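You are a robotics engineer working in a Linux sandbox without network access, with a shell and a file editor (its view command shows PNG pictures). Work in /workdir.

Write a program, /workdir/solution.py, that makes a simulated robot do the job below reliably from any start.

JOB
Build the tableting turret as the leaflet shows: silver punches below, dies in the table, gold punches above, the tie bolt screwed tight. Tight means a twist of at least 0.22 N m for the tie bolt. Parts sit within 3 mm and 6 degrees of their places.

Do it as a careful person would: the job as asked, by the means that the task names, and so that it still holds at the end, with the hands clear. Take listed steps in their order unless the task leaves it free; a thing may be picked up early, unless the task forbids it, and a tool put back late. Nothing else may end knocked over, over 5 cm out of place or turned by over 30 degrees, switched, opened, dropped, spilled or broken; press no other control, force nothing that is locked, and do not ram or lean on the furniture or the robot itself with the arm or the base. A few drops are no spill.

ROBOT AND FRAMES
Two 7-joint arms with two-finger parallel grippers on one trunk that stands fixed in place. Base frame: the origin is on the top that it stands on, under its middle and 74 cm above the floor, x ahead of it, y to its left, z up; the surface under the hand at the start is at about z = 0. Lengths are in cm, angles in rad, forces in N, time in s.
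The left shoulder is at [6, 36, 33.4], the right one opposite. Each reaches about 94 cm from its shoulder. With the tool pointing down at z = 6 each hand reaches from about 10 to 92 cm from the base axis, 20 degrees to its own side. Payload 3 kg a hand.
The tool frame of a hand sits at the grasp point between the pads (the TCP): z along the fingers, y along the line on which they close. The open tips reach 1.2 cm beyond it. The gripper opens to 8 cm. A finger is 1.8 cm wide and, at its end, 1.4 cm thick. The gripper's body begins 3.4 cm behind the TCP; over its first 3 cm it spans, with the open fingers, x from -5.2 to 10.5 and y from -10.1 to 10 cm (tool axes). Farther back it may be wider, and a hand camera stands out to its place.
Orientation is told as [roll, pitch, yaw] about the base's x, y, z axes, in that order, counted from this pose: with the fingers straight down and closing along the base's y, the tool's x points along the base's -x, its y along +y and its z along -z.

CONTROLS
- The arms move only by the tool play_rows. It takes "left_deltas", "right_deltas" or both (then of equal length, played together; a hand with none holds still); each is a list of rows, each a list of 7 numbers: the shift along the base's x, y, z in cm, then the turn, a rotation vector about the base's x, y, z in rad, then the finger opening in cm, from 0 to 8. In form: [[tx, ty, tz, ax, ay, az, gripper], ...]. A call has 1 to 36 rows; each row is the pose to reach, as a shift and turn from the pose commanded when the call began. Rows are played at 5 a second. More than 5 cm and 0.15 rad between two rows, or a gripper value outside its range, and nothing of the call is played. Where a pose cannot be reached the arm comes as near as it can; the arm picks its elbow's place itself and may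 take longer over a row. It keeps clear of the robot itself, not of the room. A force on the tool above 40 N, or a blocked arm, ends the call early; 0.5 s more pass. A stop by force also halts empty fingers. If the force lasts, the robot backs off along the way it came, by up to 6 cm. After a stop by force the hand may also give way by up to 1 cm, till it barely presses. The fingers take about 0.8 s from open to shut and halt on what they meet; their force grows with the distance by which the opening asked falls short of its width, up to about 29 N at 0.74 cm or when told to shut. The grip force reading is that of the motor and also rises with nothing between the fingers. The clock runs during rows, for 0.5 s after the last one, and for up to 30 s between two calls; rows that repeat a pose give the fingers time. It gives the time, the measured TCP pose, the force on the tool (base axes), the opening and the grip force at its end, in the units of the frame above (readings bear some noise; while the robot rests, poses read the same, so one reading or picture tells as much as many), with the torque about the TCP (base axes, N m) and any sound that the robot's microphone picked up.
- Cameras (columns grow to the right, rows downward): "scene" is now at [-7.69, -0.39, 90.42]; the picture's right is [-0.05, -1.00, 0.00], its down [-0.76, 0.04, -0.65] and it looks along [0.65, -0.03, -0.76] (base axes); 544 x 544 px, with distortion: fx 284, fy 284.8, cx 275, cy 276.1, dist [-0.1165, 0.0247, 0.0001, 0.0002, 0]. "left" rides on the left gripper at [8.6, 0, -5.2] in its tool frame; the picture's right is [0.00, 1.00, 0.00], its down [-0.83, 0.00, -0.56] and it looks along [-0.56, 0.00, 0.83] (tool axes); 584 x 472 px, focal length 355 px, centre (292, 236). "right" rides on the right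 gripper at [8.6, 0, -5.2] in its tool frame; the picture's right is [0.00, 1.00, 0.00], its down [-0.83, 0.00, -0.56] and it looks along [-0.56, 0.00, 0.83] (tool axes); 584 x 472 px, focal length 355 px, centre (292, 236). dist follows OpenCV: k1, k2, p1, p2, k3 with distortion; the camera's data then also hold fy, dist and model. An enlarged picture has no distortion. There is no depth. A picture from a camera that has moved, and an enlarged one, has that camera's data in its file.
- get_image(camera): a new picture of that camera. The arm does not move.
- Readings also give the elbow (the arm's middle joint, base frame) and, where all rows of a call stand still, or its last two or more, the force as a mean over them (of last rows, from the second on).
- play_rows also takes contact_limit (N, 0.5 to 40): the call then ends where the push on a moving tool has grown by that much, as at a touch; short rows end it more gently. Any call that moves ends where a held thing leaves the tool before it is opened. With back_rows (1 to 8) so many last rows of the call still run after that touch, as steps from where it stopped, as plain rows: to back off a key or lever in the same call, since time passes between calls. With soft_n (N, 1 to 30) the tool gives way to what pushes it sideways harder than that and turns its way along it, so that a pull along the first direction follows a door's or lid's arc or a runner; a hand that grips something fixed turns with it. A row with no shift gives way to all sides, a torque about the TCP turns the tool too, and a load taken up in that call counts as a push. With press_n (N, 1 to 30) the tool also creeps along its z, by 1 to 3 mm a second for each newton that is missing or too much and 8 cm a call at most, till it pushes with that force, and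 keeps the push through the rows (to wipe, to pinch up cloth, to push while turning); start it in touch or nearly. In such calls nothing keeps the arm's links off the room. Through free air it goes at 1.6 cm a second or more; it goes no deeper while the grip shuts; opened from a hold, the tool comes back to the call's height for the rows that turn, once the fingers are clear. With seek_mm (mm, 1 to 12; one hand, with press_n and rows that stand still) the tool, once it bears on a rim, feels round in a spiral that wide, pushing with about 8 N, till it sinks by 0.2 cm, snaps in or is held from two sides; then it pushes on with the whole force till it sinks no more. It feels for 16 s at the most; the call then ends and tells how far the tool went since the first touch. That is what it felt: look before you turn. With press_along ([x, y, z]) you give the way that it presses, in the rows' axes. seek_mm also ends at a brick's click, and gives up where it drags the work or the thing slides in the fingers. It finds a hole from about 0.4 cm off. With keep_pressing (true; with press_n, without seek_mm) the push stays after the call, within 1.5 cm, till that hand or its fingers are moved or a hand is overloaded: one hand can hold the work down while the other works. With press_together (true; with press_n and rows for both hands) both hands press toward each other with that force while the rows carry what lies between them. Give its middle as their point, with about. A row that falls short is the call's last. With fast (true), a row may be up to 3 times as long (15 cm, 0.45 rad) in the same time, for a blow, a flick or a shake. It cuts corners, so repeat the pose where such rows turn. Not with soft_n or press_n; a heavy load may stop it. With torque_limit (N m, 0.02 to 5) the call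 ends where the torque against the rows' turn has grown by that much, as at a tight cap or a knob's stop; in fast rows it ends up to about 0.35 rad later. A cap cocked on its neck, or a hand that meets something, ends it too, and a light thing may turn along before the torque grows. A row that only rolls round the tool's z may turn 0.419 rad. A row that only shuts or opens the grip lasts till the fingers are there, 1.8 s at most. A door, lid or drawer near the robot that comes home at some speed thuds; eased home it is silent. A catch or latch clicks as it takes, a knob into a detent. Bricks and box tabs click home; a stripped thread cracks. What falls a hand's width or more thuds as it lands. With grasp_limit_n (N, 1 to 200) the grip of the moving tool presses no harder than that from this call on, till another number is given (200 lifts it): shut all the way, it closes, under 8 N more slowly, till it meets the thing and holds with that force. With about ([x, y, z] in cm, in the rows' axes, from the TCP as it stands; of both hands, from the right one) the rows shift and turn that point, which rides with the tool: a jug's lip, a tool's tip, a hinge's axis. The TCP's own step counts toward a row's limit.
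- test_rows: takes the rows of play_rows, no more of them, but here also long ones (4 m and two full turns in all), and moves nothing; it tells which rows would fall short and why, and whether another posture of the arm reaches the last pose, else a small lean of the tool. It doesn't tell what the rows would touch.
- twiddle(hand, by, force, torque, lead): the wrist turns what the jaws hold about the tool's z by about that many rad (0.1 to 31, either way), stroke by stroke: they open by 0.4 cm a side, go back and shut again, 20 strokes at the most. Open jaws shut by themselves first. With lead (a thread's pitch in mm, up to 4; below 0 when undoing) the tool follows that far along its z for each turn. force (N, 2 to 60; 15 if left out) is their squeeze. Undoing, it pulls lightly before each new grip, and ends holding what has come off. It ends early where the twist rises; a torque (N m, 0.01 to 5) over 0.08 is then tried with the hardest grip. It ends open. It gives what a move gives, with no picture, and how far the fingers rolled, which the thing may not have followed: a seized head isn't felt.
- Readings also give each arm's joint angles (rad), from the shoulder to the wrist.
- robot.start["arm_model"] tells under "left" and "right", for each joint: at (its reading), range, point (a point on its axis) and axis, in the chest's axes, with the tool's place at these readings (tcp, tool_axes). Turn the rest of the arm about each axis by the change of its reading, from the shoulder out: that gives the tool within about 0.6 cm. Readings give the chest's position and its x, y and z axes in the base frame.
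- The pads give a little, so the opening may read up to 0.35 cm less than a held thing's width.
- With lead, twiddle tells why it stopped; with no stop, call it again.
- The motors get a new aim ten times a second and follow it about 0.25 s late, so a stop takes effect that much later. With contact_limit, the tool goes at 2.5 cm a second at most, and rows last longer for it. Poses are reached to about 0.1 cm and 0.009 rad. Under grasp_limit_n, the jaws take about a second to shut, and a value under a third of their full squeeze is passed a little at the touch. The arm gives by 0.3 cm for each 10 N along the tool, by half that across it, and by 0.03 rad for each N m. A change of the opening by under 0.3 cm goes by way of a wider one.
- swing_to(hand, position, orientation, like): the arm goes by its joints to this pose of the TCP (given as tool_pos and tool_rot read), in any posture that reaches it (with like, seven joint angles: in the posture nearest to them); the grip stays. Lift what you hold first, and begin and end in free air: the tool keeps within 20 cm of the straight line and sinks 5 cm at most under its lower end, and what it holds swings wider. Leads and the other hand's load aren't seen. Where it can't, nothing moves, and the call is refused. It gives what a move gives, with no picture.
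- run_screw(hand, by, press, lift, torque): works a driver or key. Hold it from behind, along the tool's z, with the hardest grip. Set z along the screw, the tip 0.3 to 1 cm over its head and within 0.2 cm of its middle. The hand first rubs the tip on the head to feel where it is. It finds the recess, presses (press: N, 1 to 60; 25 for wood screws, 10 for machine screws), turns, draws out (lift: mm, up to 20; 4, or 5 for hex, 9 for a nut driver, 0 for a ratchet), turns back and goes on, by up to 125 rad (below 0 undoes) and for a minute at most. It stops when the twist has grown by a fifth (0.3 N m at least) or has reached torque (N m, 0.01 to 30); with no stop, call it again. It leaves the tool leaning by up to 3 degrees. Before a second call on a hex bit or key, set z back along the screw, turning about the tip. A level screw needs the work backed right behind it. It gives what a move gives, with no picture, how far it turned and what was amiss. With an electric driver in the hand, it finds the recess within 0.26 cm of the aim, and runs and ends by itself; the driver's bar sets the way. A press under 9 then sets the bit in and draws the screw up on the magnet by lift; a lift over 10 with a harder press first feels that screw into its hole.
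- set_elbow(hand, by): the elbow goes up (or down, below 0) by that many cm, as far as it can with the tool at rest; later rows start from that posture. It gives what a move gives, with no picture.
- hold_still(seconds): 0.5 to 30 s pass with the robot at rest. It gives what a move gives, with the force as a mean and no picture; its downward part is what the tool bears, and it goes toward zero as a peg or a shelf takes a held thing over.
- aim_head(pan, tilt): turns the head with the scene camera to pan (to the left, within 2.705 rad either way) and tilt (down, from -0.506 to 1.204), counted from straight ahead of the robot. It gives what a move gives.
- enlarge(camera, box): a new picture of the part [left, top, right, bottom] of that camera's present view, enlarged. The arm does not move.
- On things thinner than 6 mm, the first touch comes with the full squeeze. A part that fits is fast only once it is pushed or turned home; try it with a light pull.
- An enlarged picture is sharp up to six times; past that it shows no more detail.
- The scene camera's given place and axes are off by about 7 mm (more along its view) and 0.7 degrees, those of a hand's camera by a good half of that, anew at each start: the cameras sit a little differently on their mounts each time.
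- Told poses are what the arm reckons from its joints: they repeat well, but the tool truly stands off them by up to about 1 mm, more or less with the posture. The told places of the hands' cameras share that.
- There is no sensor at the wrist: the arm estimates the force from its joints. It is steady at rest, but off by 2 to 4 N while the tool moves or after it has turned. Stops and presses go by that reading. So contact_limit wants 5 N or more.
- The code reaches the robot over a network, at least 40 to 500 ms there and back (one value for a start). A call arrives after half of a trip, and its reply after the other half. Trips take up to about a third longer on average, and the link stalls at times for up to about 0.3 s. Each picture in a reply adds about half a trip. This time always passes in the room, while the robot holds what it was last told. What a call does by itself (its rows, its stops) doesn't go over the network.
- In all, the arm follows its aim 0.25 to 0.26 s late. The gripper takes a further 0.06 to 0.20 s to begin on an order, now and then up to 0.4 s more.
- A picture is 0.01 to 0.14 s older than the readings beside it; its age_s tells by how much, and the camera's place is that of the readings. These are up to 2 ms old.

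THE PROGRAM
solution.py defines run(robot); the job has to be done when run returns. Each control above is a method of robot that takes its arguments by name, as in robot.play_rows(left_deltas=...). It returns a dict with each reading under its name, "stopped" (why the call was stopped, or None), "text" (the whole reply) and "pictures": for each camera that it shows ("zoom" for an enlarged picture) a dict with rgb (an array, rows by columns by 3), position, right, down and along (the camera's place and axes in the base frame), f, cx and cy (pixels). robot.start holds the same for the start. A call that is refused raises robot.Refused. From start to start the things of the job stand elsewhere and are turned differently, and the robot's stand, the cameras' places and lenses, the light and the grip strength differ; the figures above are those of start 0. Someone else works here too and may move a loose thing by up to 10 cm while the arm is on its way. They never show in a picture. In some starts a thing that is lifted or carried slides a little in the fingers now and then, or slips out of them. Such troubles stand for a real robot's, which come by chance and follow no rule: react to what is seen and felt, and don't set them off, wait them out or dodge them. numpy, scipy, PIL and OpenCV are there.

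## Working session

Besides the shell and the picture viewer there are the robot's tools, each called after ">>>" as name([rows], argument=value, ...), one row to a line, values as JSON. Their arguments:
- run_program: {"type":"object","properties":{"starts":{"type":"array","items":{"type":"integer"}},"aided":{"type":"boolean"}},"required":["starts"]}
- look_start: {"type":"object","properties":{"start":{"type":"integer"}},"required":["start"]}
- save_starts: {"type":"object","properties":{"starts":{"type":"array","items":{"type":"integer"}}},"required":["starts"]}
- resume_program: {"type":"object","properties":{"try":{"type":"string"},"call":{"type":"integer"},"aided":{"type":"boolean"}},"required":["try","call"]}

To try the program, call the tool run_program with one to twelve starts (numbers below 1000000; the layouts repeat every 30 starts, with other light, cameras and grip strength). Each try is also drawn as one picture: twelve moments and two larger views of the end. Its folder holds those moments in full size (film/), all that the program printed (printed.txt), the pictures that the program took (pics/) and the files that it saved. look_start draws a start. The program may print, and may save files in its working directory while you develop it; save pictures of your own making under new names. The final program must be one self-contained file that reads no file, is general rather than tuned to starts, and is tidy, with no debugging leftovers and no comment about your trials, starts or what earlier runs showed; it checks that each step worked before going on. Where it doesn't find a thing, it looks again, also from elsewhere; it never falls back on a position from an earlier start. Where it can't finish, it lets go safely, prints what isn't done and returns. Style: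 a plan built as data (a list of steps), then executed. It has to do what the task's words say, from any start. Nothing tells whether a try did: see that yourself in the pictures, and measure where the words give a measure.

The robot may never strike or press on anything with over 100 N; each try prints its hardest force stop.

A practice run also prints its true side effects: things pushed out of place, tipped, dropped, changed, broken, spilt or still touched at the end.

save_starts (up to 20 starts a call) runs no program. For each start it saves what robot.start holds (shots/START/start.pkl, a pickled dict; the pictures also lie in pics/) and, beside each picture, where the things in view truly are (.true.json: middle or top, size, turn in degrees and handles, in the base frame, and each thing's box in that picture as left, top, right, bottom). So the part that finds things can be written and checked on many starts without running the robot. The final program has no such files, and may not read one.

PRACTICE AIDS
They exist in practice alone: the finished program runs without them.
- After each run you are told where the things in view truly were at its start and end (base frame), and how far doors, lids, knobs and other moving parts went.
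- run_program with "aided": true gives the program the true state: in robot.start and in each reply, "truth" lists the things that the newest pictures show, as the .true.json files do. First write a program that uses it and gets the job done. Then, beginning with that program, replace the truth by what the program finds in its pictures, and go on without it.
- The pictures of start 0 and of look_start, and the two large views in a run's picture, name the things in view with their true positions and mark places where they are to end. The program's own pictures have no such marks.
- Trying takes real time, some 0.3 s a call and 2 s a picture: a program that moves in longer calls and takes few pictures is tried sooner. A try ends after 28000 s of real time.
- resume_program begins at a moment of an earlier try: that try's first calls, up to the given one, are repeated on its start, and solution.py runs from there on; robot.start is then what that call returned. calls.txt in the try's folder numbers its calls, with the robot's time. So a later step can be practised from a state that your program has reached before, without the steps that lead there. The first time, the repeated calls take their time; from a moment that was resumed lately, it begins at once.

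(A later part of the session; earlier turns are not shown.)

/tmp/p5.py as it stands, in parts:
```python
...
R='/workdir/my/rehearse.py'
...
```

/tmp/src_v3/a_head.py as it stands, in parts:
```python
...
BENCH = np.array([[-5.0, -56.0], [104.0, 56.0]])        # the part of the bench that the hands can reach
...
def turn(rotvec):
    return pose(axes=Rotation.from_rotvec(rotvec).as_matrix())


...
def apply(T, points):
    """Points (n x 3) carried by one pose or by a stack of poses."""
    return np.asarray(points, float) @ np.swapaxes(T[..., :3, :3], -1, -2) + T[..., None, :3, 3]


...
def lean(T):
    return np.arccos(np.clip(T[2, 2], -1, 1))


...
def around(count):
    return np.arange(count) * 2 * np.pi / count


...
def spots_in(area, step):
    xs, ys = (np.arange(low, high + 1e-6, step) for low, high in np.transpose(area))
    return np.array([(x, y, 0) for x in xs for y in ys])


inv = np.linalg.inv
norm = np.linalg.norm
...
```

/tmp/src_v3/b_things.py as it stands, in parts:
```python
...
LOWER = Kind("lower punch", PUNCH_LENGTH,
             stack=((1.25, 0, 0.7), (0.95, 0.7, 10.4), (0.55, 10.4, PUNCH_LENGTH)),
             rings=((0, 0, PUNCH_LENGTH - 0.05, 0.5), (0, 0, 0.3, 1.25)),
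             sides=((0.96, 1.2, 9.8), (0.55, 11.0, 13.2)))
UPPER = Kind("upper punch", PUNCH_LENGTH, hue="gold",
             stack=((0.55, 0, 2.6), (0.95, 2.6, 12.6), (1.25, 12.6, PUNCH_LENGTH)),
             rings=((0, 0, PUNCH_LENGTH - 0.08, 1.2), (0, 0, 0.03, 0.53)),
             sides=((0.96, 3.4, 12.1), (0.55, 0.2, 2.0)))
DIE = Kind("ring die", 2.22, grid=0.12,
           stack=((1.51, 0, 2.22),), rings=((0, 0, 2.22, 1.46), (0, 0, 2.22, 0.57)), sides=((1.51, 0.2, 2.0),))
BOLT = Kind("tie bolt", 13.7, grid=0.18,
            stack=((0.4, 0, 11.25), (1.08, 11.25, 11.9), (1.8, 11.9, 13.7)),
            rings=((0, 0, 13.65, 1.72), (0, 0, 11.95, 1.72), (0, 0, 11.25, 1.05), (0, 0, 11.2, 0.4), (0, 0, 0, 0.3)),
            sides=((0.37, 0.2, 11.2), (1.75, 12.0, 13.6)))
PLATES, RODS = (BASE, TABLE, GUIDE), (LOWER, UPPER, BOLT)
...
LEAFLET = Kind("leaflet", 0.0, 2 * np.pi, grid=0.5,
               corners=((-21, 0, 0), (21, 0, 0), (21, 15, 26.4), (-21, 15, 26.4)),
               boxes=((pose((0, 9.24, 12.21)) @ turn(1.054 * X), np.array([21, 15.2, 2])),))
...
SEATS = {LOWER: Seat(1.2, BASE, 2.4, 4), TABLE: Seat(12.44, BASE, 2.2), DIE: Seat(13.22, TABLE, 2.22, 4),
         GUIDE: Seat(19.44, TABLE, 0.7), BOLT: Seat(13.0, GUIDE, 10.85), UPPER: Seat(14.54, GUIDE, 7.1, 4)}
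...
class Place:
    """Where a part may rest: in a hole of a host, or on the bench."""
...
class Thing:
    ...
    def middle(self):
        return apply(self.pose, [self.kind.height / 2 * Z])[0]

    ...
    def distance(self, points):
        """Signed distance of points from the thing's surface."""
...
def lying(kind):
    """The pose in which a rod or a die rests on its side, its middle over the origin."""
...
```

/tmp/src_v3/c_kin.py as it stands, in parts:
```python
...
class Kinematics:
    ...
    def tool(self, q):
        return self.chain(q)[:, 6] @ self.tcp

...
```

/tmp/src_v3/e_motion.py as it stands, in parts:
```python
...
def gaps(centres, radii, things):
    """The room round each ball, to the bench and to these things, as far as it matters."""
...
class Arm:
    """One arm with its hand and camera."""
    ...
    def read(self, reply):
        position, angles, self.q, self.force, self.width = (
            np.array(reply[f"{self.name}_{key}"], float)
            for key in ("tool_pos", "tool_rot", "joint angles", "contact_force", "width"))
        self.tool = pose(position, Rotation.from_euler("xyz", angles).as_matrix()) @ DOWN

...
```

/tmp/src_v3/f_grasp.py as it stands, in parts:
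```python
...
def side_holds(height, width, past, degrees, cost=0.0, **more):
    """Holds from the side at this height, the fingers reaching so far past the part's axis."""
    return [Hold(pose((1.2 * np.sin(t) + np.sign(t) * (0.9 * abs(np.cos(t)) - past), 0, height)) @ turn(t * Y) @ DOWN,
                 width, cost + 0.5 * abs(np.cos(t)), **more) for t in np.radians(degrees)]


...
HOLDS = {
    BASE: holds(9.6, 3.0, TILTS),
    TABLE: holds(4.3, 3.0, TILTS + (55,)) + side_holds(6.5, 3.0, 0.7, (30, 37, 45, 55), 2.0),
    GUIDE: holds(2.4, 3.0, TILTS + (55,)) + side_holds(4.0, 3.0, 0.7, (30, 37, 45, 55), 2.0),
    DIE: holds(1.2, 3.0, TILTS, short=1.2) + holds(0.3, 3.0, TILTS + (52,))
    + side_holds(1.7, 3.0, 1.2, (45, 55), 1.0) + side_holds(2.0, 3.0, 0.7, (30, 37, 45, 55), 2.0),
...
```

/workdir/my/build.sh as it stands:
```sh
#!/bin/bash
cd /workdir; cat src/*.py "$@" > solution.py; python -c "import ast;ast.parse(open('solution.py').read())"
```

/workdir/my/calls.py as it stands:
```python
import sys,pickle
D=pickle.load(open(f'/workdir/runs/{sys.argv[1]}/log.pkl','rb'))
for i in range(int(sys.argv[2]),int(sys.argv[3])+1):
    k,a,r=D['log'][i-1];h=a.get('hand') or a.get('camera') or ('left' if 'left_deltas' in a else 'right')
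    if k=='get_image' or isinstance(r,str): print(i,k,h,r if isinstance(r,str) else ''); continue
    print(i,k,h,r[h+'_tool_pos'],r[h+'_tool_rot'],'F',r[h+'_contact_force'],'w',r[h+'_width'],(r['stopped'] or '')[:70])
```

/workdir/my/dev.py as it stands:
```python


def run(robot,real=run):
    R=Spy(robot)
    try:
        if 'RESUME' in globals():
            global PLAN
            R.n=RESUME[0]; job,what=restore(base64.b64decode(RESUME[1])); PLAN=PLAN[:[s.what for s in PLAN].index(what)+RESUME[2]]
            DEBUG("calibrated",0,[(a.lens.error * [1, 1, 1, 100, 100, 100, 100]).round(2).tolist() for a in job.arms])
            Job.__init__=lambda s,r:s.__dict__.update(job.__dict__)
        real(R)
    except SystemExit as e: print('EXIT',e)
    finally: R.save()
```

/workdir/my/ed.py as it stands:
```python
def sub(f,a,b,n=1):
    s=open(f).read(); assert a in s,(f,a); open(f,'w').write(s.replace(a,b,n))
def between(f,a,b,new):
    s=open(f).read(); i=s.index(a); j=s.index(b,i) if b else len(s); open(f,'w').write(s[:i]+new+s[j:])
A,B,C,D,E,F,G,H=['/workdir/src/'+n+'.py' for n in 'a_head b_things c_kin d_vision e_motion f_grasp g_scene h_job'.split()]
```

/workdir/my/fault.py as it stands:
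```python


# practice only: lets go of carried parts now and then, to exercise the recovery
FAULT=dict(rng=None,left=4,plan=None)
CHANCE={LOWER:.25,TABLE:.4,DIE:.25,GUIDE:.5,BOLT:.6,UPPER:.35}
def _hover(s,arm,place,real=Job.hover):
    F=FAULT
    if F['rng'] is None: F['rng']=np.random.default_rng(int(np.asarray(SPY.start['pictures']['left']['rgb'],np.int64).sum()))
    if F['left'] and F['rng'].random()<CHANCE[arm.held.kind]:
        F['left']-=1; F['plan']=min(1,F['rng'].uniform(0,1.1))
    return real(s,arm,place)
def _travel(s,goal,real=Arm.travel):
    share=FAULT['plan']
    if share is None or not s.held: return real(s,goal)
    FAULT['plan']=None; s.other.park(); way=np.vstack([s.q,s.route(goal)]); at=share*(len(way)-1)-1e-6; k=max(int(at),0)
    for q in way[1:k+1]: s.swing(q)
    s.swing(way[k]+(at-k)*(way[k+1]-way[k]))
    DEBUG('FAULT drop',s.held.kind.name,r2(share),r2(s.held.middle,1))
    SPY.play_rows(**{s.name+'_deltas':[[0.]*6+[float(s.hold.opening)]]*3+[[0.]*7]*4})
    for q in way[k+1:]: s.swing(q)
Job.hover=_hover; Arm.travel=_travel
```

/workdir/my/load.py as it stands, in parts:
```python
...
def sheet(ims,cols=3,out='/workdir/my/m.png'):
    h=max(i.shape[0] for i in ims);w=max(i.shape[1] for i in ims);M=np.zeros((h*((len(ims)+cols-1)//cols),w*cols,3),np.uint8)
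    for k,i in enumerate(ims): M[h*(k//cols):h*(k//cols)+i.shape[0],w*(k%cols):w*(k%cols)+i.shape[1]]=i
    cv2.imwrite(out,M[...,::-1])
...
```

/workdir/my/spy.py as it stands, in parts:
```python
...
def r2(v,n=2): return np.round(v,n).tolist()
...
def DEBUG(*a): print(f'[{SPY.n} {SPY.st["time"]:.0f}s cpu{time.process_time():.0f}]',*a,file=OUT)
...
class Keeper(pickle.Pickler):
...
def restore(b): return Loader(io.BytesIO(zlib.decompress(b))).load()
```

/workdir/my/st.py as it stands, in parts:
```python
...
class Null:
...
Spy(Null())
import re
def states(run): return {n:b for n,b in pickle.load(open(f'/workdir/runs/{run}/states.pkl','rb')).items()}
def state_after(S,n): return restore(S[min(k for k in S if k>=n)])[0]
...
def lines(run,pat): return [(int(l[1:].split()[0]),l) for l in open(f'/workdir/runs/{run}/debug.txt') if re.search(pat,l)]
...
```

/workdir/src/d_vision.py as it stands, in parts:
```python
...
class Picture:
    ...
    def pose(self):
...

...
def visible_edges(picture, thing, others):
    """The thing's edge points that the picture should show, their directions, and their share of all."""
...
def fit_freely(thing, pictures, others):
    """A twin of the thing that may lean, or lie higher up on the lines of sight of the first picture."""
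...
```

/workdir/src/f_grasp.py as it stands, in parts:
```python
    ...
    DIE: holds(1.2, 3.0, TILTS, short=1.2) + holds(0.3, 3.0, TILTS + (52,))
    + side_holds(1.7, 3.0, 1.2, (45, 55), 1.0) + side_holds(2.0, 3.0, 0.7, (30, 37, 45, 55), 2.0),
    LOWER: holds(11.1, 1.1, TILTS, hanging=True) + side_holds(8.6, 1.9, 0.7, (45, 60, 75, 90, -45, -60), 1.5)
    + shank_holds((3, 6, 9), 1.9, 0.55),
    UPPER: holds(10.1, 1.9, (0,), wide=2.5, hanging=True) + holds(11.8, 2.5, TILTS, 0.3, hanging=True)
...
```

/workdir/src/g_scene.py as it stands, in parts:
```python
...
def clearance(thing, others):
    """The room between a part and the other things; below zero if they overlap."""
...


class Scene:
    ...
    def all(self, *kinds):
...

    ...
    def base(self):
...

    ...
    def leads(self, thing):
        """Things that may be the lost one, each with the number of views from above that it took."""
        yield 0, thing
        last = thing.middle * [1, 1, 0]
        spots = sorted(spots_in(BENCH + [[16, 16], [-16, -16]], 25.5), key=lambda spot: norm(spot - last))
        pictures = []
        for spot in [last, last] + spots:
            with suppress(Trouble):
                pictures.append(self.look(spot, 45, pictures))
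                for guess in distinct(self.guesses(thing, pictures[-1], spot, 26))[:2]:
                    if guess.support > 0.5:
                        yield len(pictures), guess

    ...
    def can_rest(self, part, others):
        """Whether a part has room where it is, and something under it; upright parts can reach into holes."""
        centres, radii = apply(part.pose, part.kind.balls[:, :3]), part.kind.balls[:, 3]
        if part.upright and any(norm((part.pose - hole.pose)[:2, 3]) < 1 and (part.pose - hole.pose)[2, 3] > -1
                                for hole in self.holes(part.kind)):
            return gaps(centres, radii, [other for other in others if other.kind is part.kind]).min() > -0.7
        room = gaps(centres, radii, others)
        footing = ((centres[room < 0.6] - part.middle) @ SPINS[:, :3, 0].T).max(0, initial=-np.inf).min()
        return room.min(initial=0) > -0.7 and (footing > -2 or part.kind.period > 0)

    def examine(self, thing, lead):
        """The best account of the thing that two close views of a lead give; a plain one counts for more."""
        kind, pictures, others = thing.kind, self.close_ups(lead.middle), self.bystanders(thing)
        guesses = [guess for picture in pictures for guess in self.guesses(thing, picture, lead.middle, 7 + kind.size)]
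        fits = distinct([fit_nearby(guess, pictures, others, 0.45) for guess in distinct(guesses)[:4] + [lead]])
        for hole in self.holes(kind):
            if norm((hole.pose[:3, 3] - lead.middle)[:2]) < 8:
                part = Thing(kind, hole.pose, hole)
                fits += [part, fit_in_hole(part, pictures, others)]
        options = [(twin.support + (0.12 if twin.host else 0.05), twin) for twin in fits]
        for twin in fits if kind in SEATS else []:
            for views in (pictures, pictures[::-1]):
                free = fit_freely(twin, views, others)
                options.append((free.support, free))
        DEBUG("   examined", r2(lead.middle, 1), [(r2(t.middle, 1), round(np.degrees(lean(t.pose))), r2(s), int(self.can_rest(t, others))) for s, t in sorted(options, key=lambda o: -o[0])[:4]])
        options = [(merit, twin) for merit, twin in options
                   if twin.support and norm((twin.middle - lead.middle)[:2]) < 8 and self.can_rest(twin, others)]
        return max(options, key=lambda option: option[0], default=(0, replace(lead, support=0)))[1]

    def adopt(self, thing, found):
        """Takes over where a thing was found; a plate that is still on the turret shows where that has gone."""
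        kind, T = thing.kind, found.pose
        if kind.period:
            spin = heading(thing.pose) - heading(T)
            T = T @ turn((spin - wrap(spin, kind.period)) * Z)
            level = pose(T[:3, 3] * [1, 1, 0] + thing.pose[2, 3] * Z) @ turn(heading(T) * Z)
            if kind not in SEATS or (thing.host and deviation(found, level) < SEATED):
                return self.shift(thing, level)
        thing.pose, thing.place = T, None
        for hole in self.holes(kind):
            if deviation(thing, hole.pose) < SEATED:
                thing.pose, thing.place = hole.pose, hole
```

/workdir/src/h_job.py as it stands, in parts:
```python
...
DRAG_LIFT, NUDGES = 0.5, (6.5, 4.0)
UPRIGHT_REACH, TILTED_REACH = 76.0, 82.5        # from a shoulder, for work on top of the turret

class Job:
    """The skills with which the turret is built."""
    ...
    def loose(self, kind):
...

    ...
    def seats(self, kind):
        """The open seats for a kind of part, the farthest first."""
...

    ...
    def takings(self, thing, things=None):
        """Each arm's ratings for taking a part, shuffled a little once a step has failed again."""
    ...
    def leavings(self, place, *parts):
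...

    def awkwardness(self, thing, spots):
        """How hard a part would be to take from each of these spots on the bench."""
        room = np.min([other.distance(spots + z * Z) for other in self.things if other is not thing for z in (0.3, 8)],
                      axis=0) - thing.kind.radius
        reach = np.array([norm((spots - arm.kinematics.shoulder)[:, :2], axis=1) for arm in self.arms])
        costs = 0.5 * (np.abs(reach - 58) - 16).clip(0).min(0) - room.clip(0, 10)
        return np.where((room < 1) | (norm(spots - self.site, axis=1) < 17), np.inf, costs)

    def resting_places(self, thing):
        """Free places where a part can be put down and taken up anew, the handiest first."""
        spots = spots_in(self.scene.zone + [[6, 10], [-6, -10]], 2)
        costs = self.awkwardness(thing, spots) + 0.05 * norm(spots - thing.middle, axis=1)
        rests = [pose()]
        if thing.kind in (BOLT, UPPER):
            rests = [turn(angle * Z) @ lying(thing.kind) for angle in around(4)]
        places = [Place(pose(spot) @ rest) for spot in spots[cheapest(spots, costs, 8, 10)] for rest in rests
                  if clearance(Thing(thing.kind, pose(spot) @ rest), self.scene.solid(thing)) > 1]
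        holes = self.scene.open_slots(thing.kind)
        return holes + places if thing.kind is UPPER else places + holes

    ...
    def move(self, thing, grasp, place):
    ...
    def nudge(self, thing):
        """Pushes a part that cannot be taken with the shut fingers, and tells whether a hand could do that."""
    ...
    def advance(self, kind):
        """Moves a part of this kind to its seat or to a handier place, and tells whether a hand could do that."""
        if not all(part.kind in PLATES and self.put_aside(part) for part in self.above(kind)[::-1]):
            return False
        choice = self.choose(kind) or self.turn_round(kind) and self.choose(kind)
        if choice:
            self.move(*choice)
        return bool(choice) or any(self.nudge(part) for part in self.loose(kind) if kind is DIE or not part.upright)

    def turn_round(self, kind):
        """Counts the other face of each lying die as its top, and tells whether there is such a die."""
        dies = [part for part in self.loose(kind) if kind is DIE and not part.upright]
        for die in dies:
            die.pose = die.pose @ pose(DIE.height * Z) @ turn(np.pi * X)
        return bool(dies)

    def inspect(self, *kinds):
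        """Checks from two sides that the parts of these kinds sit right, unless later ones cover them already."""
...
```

View /workdir/my/m.png

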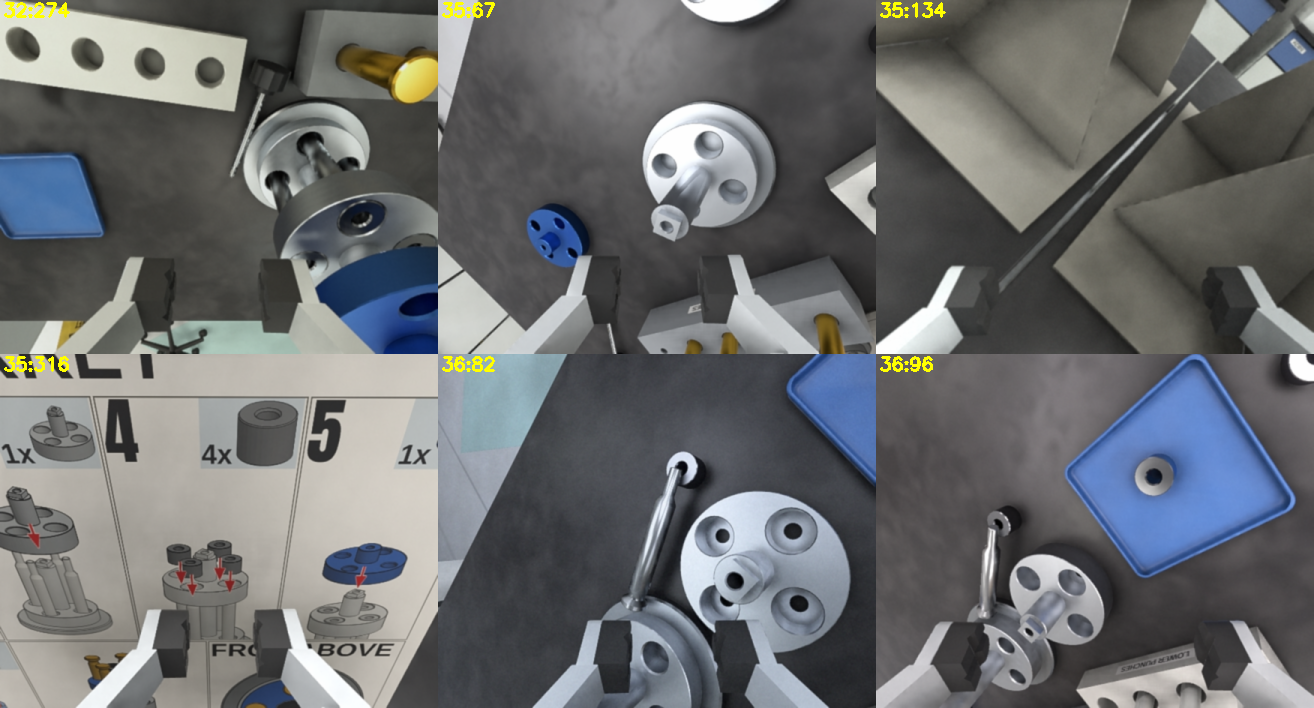

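```bash
cd /workdir && export OMP_NUM_THREADS=1 OPENBLAS_NUM_THREADS=1 && cat >> my/st.py <<'E'
def fin(R): return {a.name[0]:{int(i):int(np.isfinite(c[i]).sum()) for i in np.flatnonzero(np.isfinite(c).any(1))} for a,(c,_) in R.items()}
def hname(h): return (r2(h.tool[2,3],1),round(np.degrees(np.arctan2(-h.tool[0,2],-h.tool[2,2]))))
E
cat > my/t22.py <<'E'
exec(open('/workdir/my/st.py').read())
j=state_after(states('027_start36'),82);t=[t for t in j.scene.all(LOWER) if not t.host][0]
print([(i,hname(h)) for i,h in enumerate(HOLDS[LOWER])])
print(r2(apply(t.pose,[0*Z,13.3*Z])),fin(j.takings(t)))
for o in j.things:
    if o is not t and norm(o.middle-t.middle)<20: print('without',o.kind.name,fin(j.takings(t,[x for x in j.things if x is not o])))
for s in j.seats(LOWER)+j.resting_places(t): print(r2(s.pose[:3,3],0),fin(j.leavings(s,t)))
E
python my/t22.py | sed 's/, /,/g;s/: /:/g'; python my/calls.py 023_start1 143 148
```

```text
[(0,(12.3,0)),(1,(12.5,15)),(2,(12.6,30)),(3,(12.6,45)),(4,(12.5,-15)),(5,(12.6,-30)),(6,(8.6,45)),(7,(8.6,60)),(8,(8.6,75)),(9,(8.6,90)),(10,(8.6,-45)),(11,(8.6,-60)),(12,(3.0,60)),(13,(3.0,75)),(14,(3.0,90)),(15,(3.0,105)),(16,(3.0,120)),(17,(3.0,-60)),(18,(3.0,-75)),(19,(3.0,-90)),(20,(3.0,-105)),(21,(3.0,-120)),(22,(6.0,60)),(23,(6.0,75)),(24,(6.0,90)),(25,(6.0,105)),(26,(6.0,120)),(27,(6.0,-60)),(28,(6.0,-75)),(29,(6.0,-90)),(30,(6.0,-105)),(31,(6.0,-120)),(32,(9.0,60)),(33,(9.0,75)),(34,(9.0,90)),(35,(9.0,105)),(36,(9.0,120)),(37,(9.0,-60)),(38,(9.0,-75)),(39,(9.0,-90)),(40,(9.0,-105)),(41,(9.0,-120))]
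[[77.97,-8.25,3.02],[83.39,-20.39,3.08]] {'l':{},'r':{13:1,14:2,15:1,26:1}}
without turret base {'l':{21:1},'r':{13:1,14:2,15:2,16:2,18:1,19:2,20:2,21:1,26:1,31:1}}
without die table {'l':{},'r':{7:2,8:3,9:3,10:1,11:2,12:3,13:3,14:3,15:1,17:3,22:2,23:3,24:3,25:3,26:1,27:2,28:3,29:1,32:2,33:3,34:3,35:3,36:2,37:2,38:3,39:3,40:2}}
without ring die {'l':{},'r':{13:1,14:2,15:1,26:1}}
[77.0,-3.0,1.0] {'l':{1:8,2:9,3:10,4:8,5:9},'r':{0:14,1:9,2:11,3:11,4:9,5:11}}
[72.0,0.0,1.0] {'l':{0:14,1:12,2:11,3:12,4:11,5:11,6:6,7:3,8:3,9:2,10:5,11:3,22:3,23:2,27:3,32:3,33:3,34:2,37:3,38:3},'r':{0:14,1:12,2:11,3:11,4:12,5:11,6:2,10:1}}
[73.0,-8.0,1.0] {'l':{0:12,1:8,2:9,3:11,4:8,5:9},'r':{0:14,1:15,2:12,3:13,4:15,5:12,6:5,7:5,8:1,10:3,11:1,22:1,32:5,33:1,37:3}}
[69.0,-4.0,1.0] {'l':{0:14,1:11,2:10,3:13,4:11,5:7},'r':{0:14,1:16,2:11,3:13,4:16,5:7,32:1,37:1}}
[54.0,-44.0,0.0] {'l':{},'r':{0:24,1:24,2:24,3:24,4:24,5:24,6:24,7:14,8:10,9:8,10:20,11:14,12:14,22:14,23:10,24:8,32:14,33:10,34:8,37:14}}
[78.0,42.0,0.0] {'l':{0:24,1:24,2:16,3:14,4:24,5:16,6:14,7:13,8:7,9:6,10:14,11:10,12:12,22:12,23:7,24:5,32:13,33:8,34:6,37:11},'r':{}}
[66.0,42.0,0.0] {'l':{0:24,1:24,2:24,3:20,4:24,5:24,6:20,7:16,8:11,9:6,10:20,11:9,12:12,22:15,23:8,24:5,32:16,33:11,34:6,37:9},'r':{}}
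[46.0,-46.0,0.0] {'l':{},'r':{0:24,1:24,2:24,3:24,4:24,5:24,6:23,7:15,8:13,9:13,10:21,11:15,12:14,22:13,23:13,24:10,32:15,33:13,34:13,37:15}}
[82.0,14.0,0.0] {'l':{0:23,1:13,2:12,3:11,4:13,5:12,6:11,7:8,8:5,9:2,10:10,11:4,12:3,22:6,23:3,32:8,33:5,34:2,37:5},'r':{3:1}}
[44.0,44.0,0.0] {'l':{0:24,1:24,2:22,3:21,4:24,5:21,6:20,7:18,8:16,9:13,10:18,11:17,12:16,22:18,23:14,24:11,32:17,33:16,34:13,37:16},'r':{2:1,3:2,5:2,6:2,7:1,10:2,11:1,32:1,37:1}}
[84.0,36.0,0.0] {'l':{0:24,1:15,2:13,3:13,4:15,5:13,6:11,7:11,8:7,9:6,10:11,11:9,12:7,22:11,23:6,24:4,32:11,33:7,34:6,37:9},'r':{}}
[74.0,14.0,0.0] {'l':{0:24,1:24,2:17,3:15,4:24,5:15,6:13,7:4,8:4,9:2,10:8,22:4,32:5,33:4,34:2},'r':{1:5,2:8,3:8,4:6,5:7,6:5,10:2,32:1}}
[58.0,44.0,0.0] {'l':{0:24,1:24,2:24,3:24,4:24,5:24,6:24,7:20,8:14,9:9,10:23,11:17,12:12,22:19,23:12,24:7,32:20,33:13,34:9,37:17},'r':{}}
[86.0,44.0,0.0] {'l':{1:12,2:12,3:11,4:12,5:12,6:11,7:10,8:8,9:5,10:11,11:10,12:10,22:10,23:7,24:4,32:10,33:8,34:5,37:10},'r':{}}
[60.0,-13.0,1.0] {'l':{0:24,1:24,2:15,3:9,4:24,5:12},'r':{0:24,1:24,2:24,3:20,4:24,5:20,6:2,7:1,10:2,32:1}}
143 play_rows left [40.68, 3.39, 6.41] [0.002, 0.262, 1.049] F [1.8, 1.6, 0.6] w 4.37 
144 play_rows left [40.09, 2.48, 2.55] [0.002, 0.262, 1.049] F [0.5, -0.6, -0.2] w 4.37 
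145 play_rows left [40.1, 2.48, 2.55] [0.0, 0.262, 1.049] F [0.8, -0.8, 0.3] w 2.92 
146 play_rows left [40.12, 2.54, 5.55] [0.002, 0.262, 1.049] F [0.6, 0.1, -1.3] w 2.92 
147 swing_to left [59.38, 19.77, 34.3] [-0.004, 0.073, 0.229] F [-0.9, 0.5, 2.5] w 0.0 stopped (left hand): the held thing left the tool; the commanded pose 
148 play_rows left [59.24, 19.26, 33.77] [-0.002, 0.075, 0.225] F [-1.4, -1.5, 0.6] w 3.0 
```

```bash
cd /workdir && python - <<'E'
import cv2,glob,numpy as np
ims=[]
for n in (5,2,6,0,12,17,21,25):
    f=glob.glob(f'shots/{n}/pics/*scene.png')[0];ims.append(cv2.resize(cv2.imread(f)[110:460,20:530],None,fx=.68,fy=.68,interpolation=cv2.INTER_AREA))
cv2.imwrite('my/m.png',np.vstack([np.hstack(ims[:4]),np.hstack(ims[4:])]))
E
```

```text
(no output)
```

View /workdir/my/m.png

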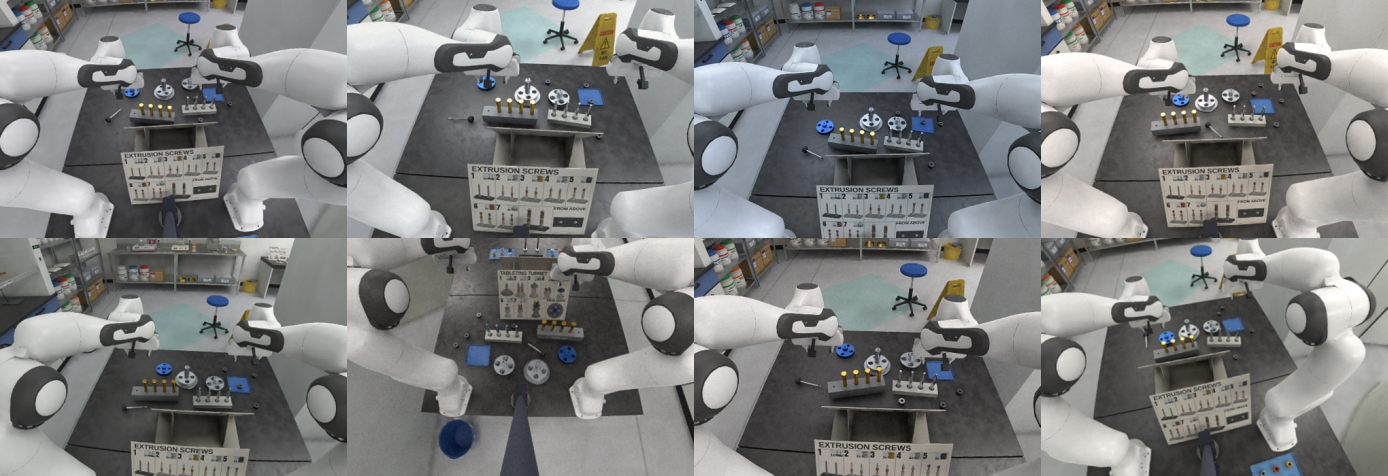

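```bash
cd /workdir && export OMP_NUM_THREADS=1 OPENBLAS_NUM_THREADS=1 && python - <<'E'
exec(open('my/ed.py').read())
sub(G,"spots_in(BENCH + [[16, 16], [-16, -16]], 25.5)","spots_in(self.zone + [[12, 16], [0, -16]], 25)")
sub(G,'''        room = gaps(centres, radii, others)
        footing''','''        room = gaps(centres, radii, others)
        x, y, _ = apply(inv(self.all(LEAFLET)[0].pose), [part.middle])[0]
        if abs(x) < 24 and y > 2:
            return False
        footing''')
between(G,"        options = [(twin.support + (0.12","    def adopt(",'''        options = [(0.12 if twin.host else 0.05, twin) for twin in fits if twin.support]
        if kind in SEATS:
            options += [(0, fit_freely(twin, views, others)) for twin in fits for views in (pictures, pictures[::-1])]
        for _, twin in options:
            if not twin.host and min(visible_edges(picture, twin, others)[2] for picture in pictures) < 0.3:
                twin.support *= 0.8
        options = [(bonus + twin.support, twin) for bonus, twin in options
                   if norm((twin.middle - lead.middle)[:2]) < 8 and self.can_rest(twin, others)]
        DEBUG("   examined", r2(lead.middle, 1), [(r2(t.middle, 1), round(np.degrees(lean(t.pose))), r2(s)) for s, t in sorted(options, key=lambda o: -o[0])[:3]])
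        return max(options, key=lambda option: option[0], default=(0, replace(lead, support=0)))[1]

''')
sub(H,'''        return np.where((room < 1) | (norm(spots - self.site, axis=1) < 17), np.inf, costs)
''','''        return np.where(room < 1, np.inf, costs + (ROOM_TO_WORK - norm(spots - self.site, axis=1)).clip(0))
''')
sub(H,"UPRIGHT_REACH, TILTED_REACH =","ROOM_TO_WORK = 17.0         # nothing is put down this near to the turret's axis\nUPRIGHT_REACH, TILTED_REACH =")
between(H,"        costs = self.awkwardness(thing, spots) + 0.05","        places = [Place(pose(spot)",'''        spots = spots[norm(spots - self.site, axis=1) > ROOM_TO_WORK]
        costs = self.awkwardness(thing, spots) + 0.05 * norm(spots - thing.middle, axis=1)
        rests = [] if thing.kind in (BOLT, UPPER) else [pose()]
        rests += [turn(angle * Z) @ lying(thing.kind) for angle in around(4) if thing.kind in RODS]
''')
between(H,"        if choice:\n            self.move(*choice)","    def turn_round",'''        if choice:
            self.move(*choice)
        return bool(choice) or any(self.free(part) for part in self.loose(kind) if not part.host)

    def free(self, part):
        """Gives a hemmed-in part more room by moving a loose neighbour or the part; tells whether that was done."""
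        rooms = {other: clearance(part, [other]) for kind in SEATS for other in self.loose(kind)
                 if other is not part and not other.host}
        neighbours = [other for other in sorted(rooms, key=rooms.get) if rooms[other] < 4]
        return any(map(self.put_aside, neighbours + [part])) or (part.kind is DIE or not part.upright) and self.nudge(part)

''')
E
cat my/reh.sh; sed -n 1,200p my/mock.py 2>/dev/null | head -5; ls my
```

```text
#!/bin/bash
# reh.sh "a b c" "d e f"
cd /workdir; export OMP_NUM_THREADS=1 OPENBLAS_NUM_THREADS=1
python my/rehearse.py $1 > /tmp/ra.txt 2>&1 & python my/rehearse.py $2 > /tmp/rb.txt 2>&1; wait; cat /tmp/ra.txt /tmp/rb.txt
# kinematic stand-in for the robot: no physics, blank pictures
class Mock:
    class Refused(Exception): pass
    def __init__(s,n):
        import json
build.sh
calls.py
dbg.sh
dev.py
e1.py
e2.py
e3.py
e4.py
e5.py
e6.py
e7.py
ed.py
ev.sh
fault.py
geo.pkl
geo.py
held.py
k.py
load.py
m.png
mkres.py
mock.py
mont.py
mshow.py
reh.sh
rehearse.py
replay.py
res.py
resume.py
seeks.py
sheet0.png
sheet12.png
sheet18.png
sheet24.png
sheet6.png
show.py
slides.py
spy.py
st.py
survey.py
survey.txt
t1.py
t10.py
t11.py
t12.py
t13.py
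t14.py
t15.py
t16.py
t17.py
t18.py
t19.py
t2.py
t20.py
t21.py
t22.py
t3.py
t4.py
t5.py
t6.py
t7.py
t8.py
t9.py
top.py
xlib.py
```

```bash
cd /workdir && export OMP_NUM_THREADS=1 OPENBLAS_NUM_THREADS=1 && cat > my/mc.py <<'E'
exec(open('/workdir/my/st.py').read())
DEBUG=lambda *a:None
class Got(Exception): pass
def mv(s,t,g,p): raise Got(('seat' if p.host is s.base else 'relay') if t is PART else 'other')
def fi(s,o): raise Got('nudge')
Job.move=mv;Arm.fingers=fi
rng=np.random.default_rng(int(sys.argv[1]));N=int(sys.argv[2]);R=[]
for run in sys.argv[3:]:
    S=states(run)
    for kind,pat in ((LOWER,'lower punch 4'),(DIE,'ring die 4'),(BOLT,'the tie bolt'),(UPPER,'upper punch 4')):
        n=lines(run,'STEP fit '+pat)[0][0];out=[]
        while len(out)<N:
            j=state_after(S,n);PART=t=j.loose(kind)[0];t.place=None
            c=(t.middle+rng.uniform(.2,1)*(j.base.middle-t.middle)+rng.normal(0,8,3))*[1,1,0]
            t.pose=pose(c)@turn(rng.uniform(0,6.3)*Z)@lying(kind)
            if clearance(t,j.things)<0 or not 0<c[0]<100: continue
            t0=time.time();b=io.BytesIO();Keeper(b).dump((j,t))
            try: j.advance(kind);r='NONE';R.append(zlib.compress(b.getvalue()))
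            except Got as g: r=str(g)
            out.append(f'{r}@{norm((t.middle-j.base.middle)[:2]):.0f}({time.time()-t0:.0f}s)')
        print(run[9:],kind.name,*out,flush=True)
pickle.dump(R,open(f'/tmp/mc{sys.argv[1]}.pkl','wb'))
E
(timeout 560 python my/mc.py 1 7 026_start86 026_start68 >/tmp/a.txt 2>&1 & timeout 560 python my/mc.py 2 7 026_start47 026_start59 >/tmp/b.txt 2>&1; wait); cat /tmp/a.txt /tmp/b.txt
```

```text
86 lower punch seat@12(1s) relay@13(4s) relay@14(3s) relay@14(4s) relay@14(4s) relay@18(3s) seat@21(2s)
86 ring die nudge@11(5s) NONE@12(7s) relay@18(6s) NONE@9(7s) nudge@11(2s) nudge@14(0s) nudge@18(2s)
86 tie bolt relay@11(5s) relay@14(3s) NONE@14(2s) seat@13(2s) seat@16(3s) seat@16(2s) seat@15(3s)
86 upper punch relay@15(4s) relay@20(33s) relay@13(4s) relay@19(42s) relay@27(38s) relay@15(34s) relay@23(4s)
68 lower punch NONE@14(6s) relay@12(3s) seat@43(1s) relay@48(3s) seat@43(1s) seat@12(1s) seat@43(1s)
68 ring die NONE@19(8s) NONE@10(7s) relay@11(2s) NONE@15(8s) nudge@16(1s) relay@16(3s) nudge@13(0s)
68 tie bolt relay@15(8s) seat@14(2s) relay@11(3s) seat@19(2s) NONE@20(1s) seat@21(2s) relay@10(6s)
68 upper punch NONE@14(5s) nudge@11(1s) relay@13(6s) NONE@19(2s) relay@10(9s) seat@20(2s) seat@17(2s)
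47 lower punch other@15(28s) relay@11(3s) relay@21(3s) relay@20(3s) relay@24(3s) relay@20(3s) nudge@13(1s)
47 ring die other@13(1s) nudge@14(0s) relay@22(2s) relay@12(3s) relay@21(3s) nudge@20(0s) relay@44(3s)
47 tie bolt seat@14(3s) seat@17(3s) seat@10(3s) relay@13(5s) seat@14(3s) relay@21(9s) relay@12(5s)
47 upper punch relay@24(32s) relay@22(35s) relay@22(5s) NONE@12(5s) nudge@16(1s) nudge@27(1s) relay@10(4s)
59 lower punch seat@14(1s) relay@19(2s) relay@17(2s) seat@16(1s) NONE@21(1s) NONE@11(5s) seat@18(1s)
59 ring die NONE@9(6s) NONE@13(6s) NONE@15(8s) nudge@12(2s) nudge@13(0s) nudge@19(6s) NONE@9(6s)
59 tie bolt relay@12(3s) NONE@17(5s) seat@15(2s) seat@11(2s) seat@16(2s) seat@24(2s) seat@14(2s)
59 upper punch seat@26(1s) seat@18(1s) seat@21(1s) nudge@13(3s) NONE@24(6s) nudge@10(1s) relay@14(8s)
```

```bash
cd /workdir && export OMP_NUM_THREADS=1 OPENBLAS_NUM_THREADS=1 && cat > my/mcshow.py <<'E'
exec(open('/workdir/my/st.py').read())
ims=[]
for f in sys.argv[1:]:
  for b in pickle.load(open(f'/tmp/mc{f}.pkl','rb')):
    j,t=restore(b);g=np.stack(np.meshgrid(np.linspace(24,-24,200),np.linspace(24,-24,200),[0],indexing='ij'),-1)[:,:,0]+t.middle*[1,1,0];im=np.full((200,200,3),40,np.uint8)
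    for z in(.3,.9,2.5,5,12,20):
        for o in j.things: im[o.distance(g+z*Z)<0.05]=(255,0,0) if o is t else (90+8*z,)*3
    im[0]=im[:,0]=(0,0,255);ims.append(cv2.putText(im,f'{len(ims)} {t.middle[0]:.0f},{t.middle[1]:.0f}',(3,14),0,.45,(255,255,0)))
sheet(ims,6)
E
python my/mcshow.py 1 2
```

```text
(no output)
```

View /workdir/my/m.png

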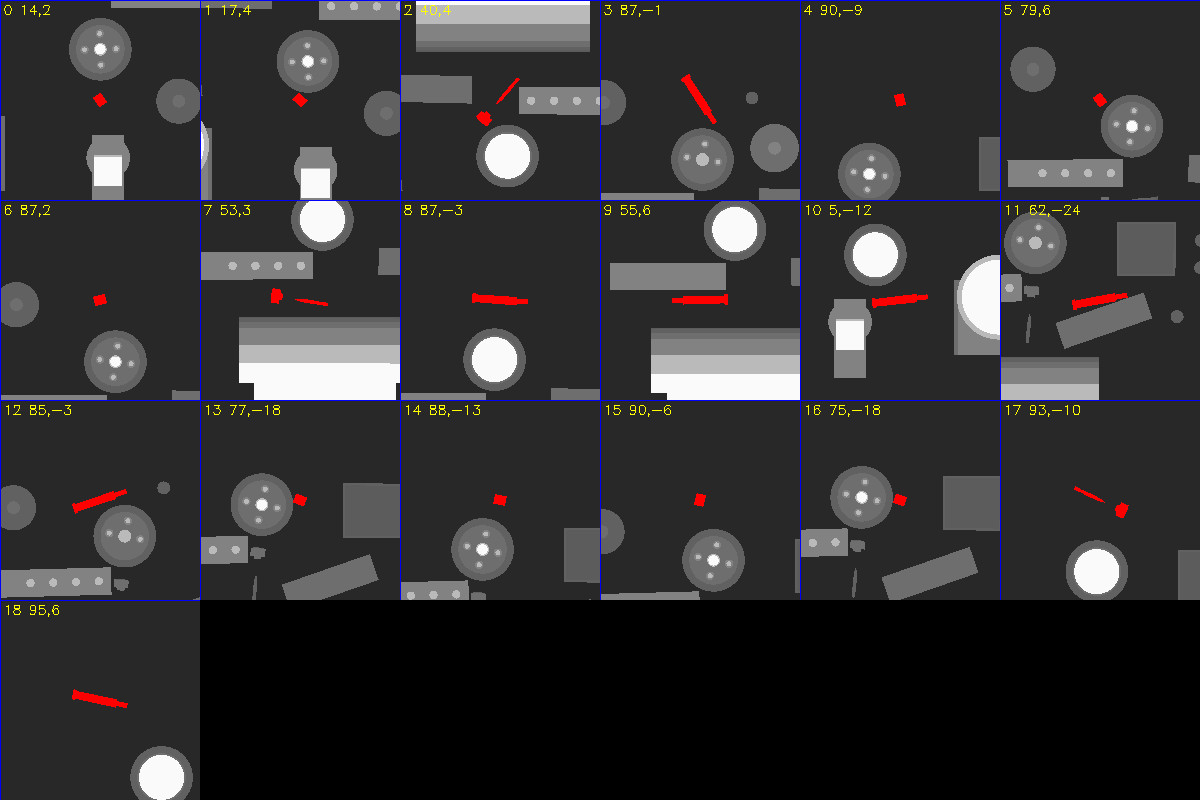

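```bash
cd /workdir && export OMP_NUM_THREADS=1 OPENBLAS_NUM_THREADS=1 && python - <<'E'
exec(open('my/ed.py').read())
sub(F,"side_holds(2.0, 3.0, 0.7, (30, 37, 45, 55), 2.0),\n    LOWER","side_holds(2.0, 3.0, 0.7, (30, 37, 45, 55), 2.0)\n    + side_holds(1.1, 3.0, 1.0, (75, 90, 105), 4.0),\n    LOWER")
sub(H,"for angle in around(4) if thing.kind in RODS]","for angle in around(4) if thing.kind not in PLATES]")
E
cat > my/mc2.py <<'E'
s=open('/workdir/my/mc.py').read();exec(s[:s.index('rng=')])
i=0
for f in sys.argv[1:]:
  for b in pickle.load(open(f'/tmp/mc{f}.pkl','rb')):
    j,PART=restore(b)
    try: j.advance(PART.kind);r='NONE'
    except Got as g: r=str(g)
    print(i,PART.kind.name,r,end='; ');i+=1
E
python my/mc2.py 1 2; sed -i 's/^CHANCE=.*/CHANCE={LOWER:0,TABLE:.4,DIE:.4,GUIDE:.5,BOLT:0,UPPER:.4}/' my/fault.py; my/build.sh my/spy.py my/fault.py my/dev.py
```

```text
0 ring die NONE; 1 ring die NONE; 2 tie bolt NONE; 3 lower punch NONE; 4 ring die NONE; 5 ring die NONE; 6 ring die NONE; 7 tie bolt NONE; 8 upper punch NONE; 9 upper punch NONE; 10 upper punch NONE; 11 lower punch NONE; 12 lower punch NONE; 13 ring die NONE; 14 ring die NONE; 15 ring die NONE; 16 ring die NONE; 17 tie bolt NONE; 18 upper punch NONE; 
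```

>>> run_program(starts=[37,39,42], aided=true)

```text
start 37: the program ran to its end; ended at 1247 s after 512 calls; force stops 0; side effects: tt die0 on the floor; tt die3 on the floor; picture: runs/028_start37/film.png
truly, at the start (base frame, cm): turret base middle [76.3, -0.1, 6.6], turned 10.0 degrees; die table middle [78.8, -19.7, 3.9], turned 93.0 degrees; punch guide middle [78.1, 25.5, 2.2], turned 118.0 degrees; lower punch middle [62.4, -31.6, 7.5], turned 96.0 degrees; ring die middle [87.6, -33.0, 1.1], turned 10.0 degrees; upper punch middle [61.1, -1.8, 7.5], turned 108.0 degrees; lower punch middle [61.8, -26.1, 7.5], turned 96.0 degrees; ring die middle [85.0, -48.3, 1.1], turned 41.0 degrees; upper punch middle [59.4, 3.4, 7.5], turned 108.0 degrees; lower punch middle [61.2, -20.6, 7.5], turned 96.0 degrees; ring die middle [56.4, -8.7, 1.1], turned 87.0 degrees; upper punch middle [57.7, 8.7, 7.5], turned 108.0 degrees; lower punch middle [60.6, -15.2, 7.5], turned 96.0 degrees; ring die middle [60.0, -40.4, 1.1], turned 166.0 degrees; upper punch middle [55.9, 13.9, 7.5], turned 108.0 degrees; tie bolt middle [55.7, 36.4, 1.2], turned 45.0 degrees
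truly, at the end (base frame, cm): turret base middle [72.3, 2.8, 6.6], turned 10.0 degrees; die table middle [72.3, 2.8, 16.3], turned 101.0 degrees; punch guide middle [72.3, 2.8, 21.6], turned 100.0 degrees; lower punch middle [68.5, 2.1, 7.9], turned 100.0 degrees; upper punch middle [71.6, 6.5, 21.2], turned 45.0 degrees; lower punch middle [73.0, -0.9, 7.9], turned 70.0 degrees; ring die middle [71.6, 6.5, 14.3], turned -162.0 degrees; upper punch middle [72.9, -1.0, 21.2], turned 70.0 degrees; lower punch middle [71.6, 6.5, 7.9], turned 132.0 degrees; upper punch middle [76.0, 3.4, 21.2], turned -25.0 degrees; upper punch middle [68.5, 2.1, 21.2], turned 71.0 degrees; tie bolt middle [72.3, 2.8, 19.3], turned -93.0 degrees
fit ring die 2 of 4: the ring die slipped out of the right hand
fit ring die 3 of 4: the ring die slipped out of the right hand
fit ring die 3 of 4: the ring die slipped out of the right hand
fit ring die 3 of 4: the ring die slipped out of the right hand
fit ring die 3 of 4: the ring die slipped out of the right hand
fit ring die 4 of 4: the ring die is not where it should be
fit the tie bolt: the tie bolt did not go in
The turret is built.

start 39: the program ran to its end; ended at 1026 s after 396 calls; force stops 0; side effects: none; picture: runs/028_start39/film.png
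truly, at the start (base frame, cm): turret base middle [82.5, -1.5, 6.6], turned -18.0 degrees; die table middle [75.5, -19.5, 3.9], turned 99.0 degrees; punch guide middle [78.8, 23.2, 2.2], turned 110.0 degrees; lower punch middle [54.6, -25.6, 7.5], turned 66.0 degrees; ring die middle [54.9, -35.3, 1.1], turned 27.0 degrees; upper punch middle [58.1, -1.7, 7.5], turned 86.0 degrees; lower punch middle [56.8, -20.6, 7.5], turned 66.0 degrees; ring die middle [77.4, -37.7, 1.5], turned 64.0 degrees; upper punch middle [58.6, 3.8, 7.5], turned 86.0 degrees; lower punch middle [59.1, -15.6, 7.5], turned 66.0 degrees; ring die middle [60.6, -41.0, 1.1], turned 72.0 degrees; upper punch middle [59.0, 9.2, 7.5], turned 86.0 degrees; lower punch middle [61.4, -10.6, 7.5], turned 66.0 degrees; ring die middle [88.0, -25.6, 1.1], turned 24.0 degrees; upper punch middle [59.4, 14.7, 7.5], turned 86.0 degrees; tie bolt middle [68.1, 40.1, 1.2], turned 77.0 degrees
truly, at the end (base frame, cm): turret base middle [73.3, -4.3, 6.6], turned -17.0 degrees; die table middle [73.3, -4.4, 16.3], turned 73.0 degrees; punch guide middle [78.8, 23.2, 2.2], turned 110.0 degrees; lower punch middle [69.6, -3.2, 7.9], turned 130.0 degrees; ring die middle [75.8, -23.5, 1.1], turned 59.0 degrees; upper punch middle [58.1, -1.7, 7.5], turned 86.0 degrees; lower punch middle [72.1, -7.9, 7.9], turned 86.0 degrees; ring die middle [76.9, -5.5, 14.3], turned 97.0 degrees; upper punch middle [58.6, 3.8, 7.5], turned 86.0 degrees; lower punch middle [76.9, -5.4, 7.9], turned 72.0 degrees; ring die middle [74.4, -0.8, 14.3], turned -179.0 degrees; upper punch middle [59.0, 9.2, 7.5], turned 86.0 degrees; lower punch middle [74.4, -0.7, 7.9], turned 86.0 degrees; ring die middle [66.3, 16.6,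 1.1], turned -154.0 degrees; upper punch middle [59.4, 14.7, 7.5], turned 86.0 degrees; tie bolt middle [68.1, 40.1, 1.2], turned 77.0 degrees
fit the die table: the die table slipped out of the right hand
fit ring die 1 of 4: the ring die slipped out of the right hand
fit ring die 2 of 4: the ring die slipped out of the right hand
fit ring die 3 of 4: the ring die slipped out of the right hand
fit ring die 4 of 4: the ring die did not go in
fit ring die 4 of 4: the ring die did not go in
fit ring die 4 of 4: the ring die did not go in
fit ring die 4 of 4: the ring die did not go in
fit ring die 4 of 4: the ring die did not go in
fit ring die 4 of 4: the ring die did not go in
free the hands: the ring die slipped out of the left hand
Not done: fit ring die 4 of 4; check the dies; fit the punch guide; fit the tie bolt; screw the tie bolt tight; fit upper punch 1 of 4; fit upper punch 2 of 4; fit upper punch 3 of 4; fit upper punch 4 of 4; check the upper punches

start 42: the program ran to its end; ended at 936 s after 436 calls; force stops 0; side effects: none; picture: runs/028_start42/film.png
truly, at the start (base frame, cm): turret base middle [76.2, -1.5, 6.6], turned 97.0 degrees; die table middle [73.0, -19.7, 3.9], turned 107.0 degrees; punch guide middle [84.5, 14.2, 2.2], turned 93.0 degrees; lower punch middle [59.6, -25.1, 7.5], turned 93.0 degrees; ring die middle [72.2, -35.7, 1.5], turned -97.0 degrees; upper punch middle [62.7, 5.7, 7.5], turned 93.0 degrees; lower punch middle [59.4, -19.6, 7.5], turned 93.0 degrees; ring die middle [82.4, -47.6, 1.1], turned -31.0 degrees; upper punch middle [62.4, 11.2, 7.5], turned 93.0 degrees; lower punch middle [59.1, -14.2, 7.5], turned 93.0 degrees; ring die middle [57.9, -42.7, 1.1], turned 77.0 degrees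; upper punch middle [62.1, 16.6, 7.5], turned 93.0 degrees; lower punch middle [58.8, -8.7, 7.5], turned 93.0 degrees; ring die middle [86.8, -28.1, 1.1], turned -120.0 degrees; upper punch middle [61.8, 22.1, 7.5], turned 93.0 degrees; tie bolt middle [52.4, 27.5, 1.2], turned 159.0 degrees
truly, at the end (base frame, cm): turret base middle [72.4, -2.7, 6.6], turned 101.0 degrees; die table middle [72.5, -2.7, 16.3], turned 101.0 degrees; punch guide middle [84.5, 14.2, 2.2], turned 93.0 degrees; lower punch middle [68.7, -3.5, 7.9], turned 145.0 degrees; ring die middle [74.6, -4.2, 5.1], turned -122.0 degrees; upper punch middle [62.7, 5.7, 7.5], turned 93.0 degrees; lower punch middle [73.2, -6.4, 7.9], turned 115.0 degrees; ring die middle [82.4, -47.6, 1.1], turned -31.0 degrees; upper punch middle [62.4, 11.2, 7.5], turned 93.0 degrees; lower punch middle [76.2, -2.0, 7.9], turned 42.0 degrees; ring die middle [56.5, -42.0, 1.1], turned 47.0 degrees; upper punch middle [62.1, 16.6, 7.5], turned 93.0 degrees; lower punch middle [71.7, 1.1, 7.9], turned 130.0 degrees; ring die middle [86.8, -28.1, 1.1], turned -120.0 degrees; upper punch middle [61.8, 22.1, 7.5], turned 93.0 degrees; tie bolt middle [52.4, 27.5, 1.2], turned 159.0 degrees
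fit ring die 1 of 4: the ring die slipped out of the right hand
fit ring die 1 of 4: the ring die slipped out of the right hand
fit ring die 1 of 4: the ring die slipped out of the right hand
fit ring die 1 of 4: the ring die slipped out of the right hand
fit ring die 1 of 4: no ring die can be taken to its seat
fit ring die 1 of 4: no ring die can be taken to its seat
Not done: fit ring die 1 of 4; fit ring die 2 of 4; fit ring die 3 of 4; fit ring die 4 of 4; check the dies; fit the punch guide; fit the tie bolt; screw the tie bolt tight; fit upper punch 1 of 4; fit upper punch 2 of 4; fit upper punch 3 of 4; fit upper punch 4 of 4; check the upper punches
```

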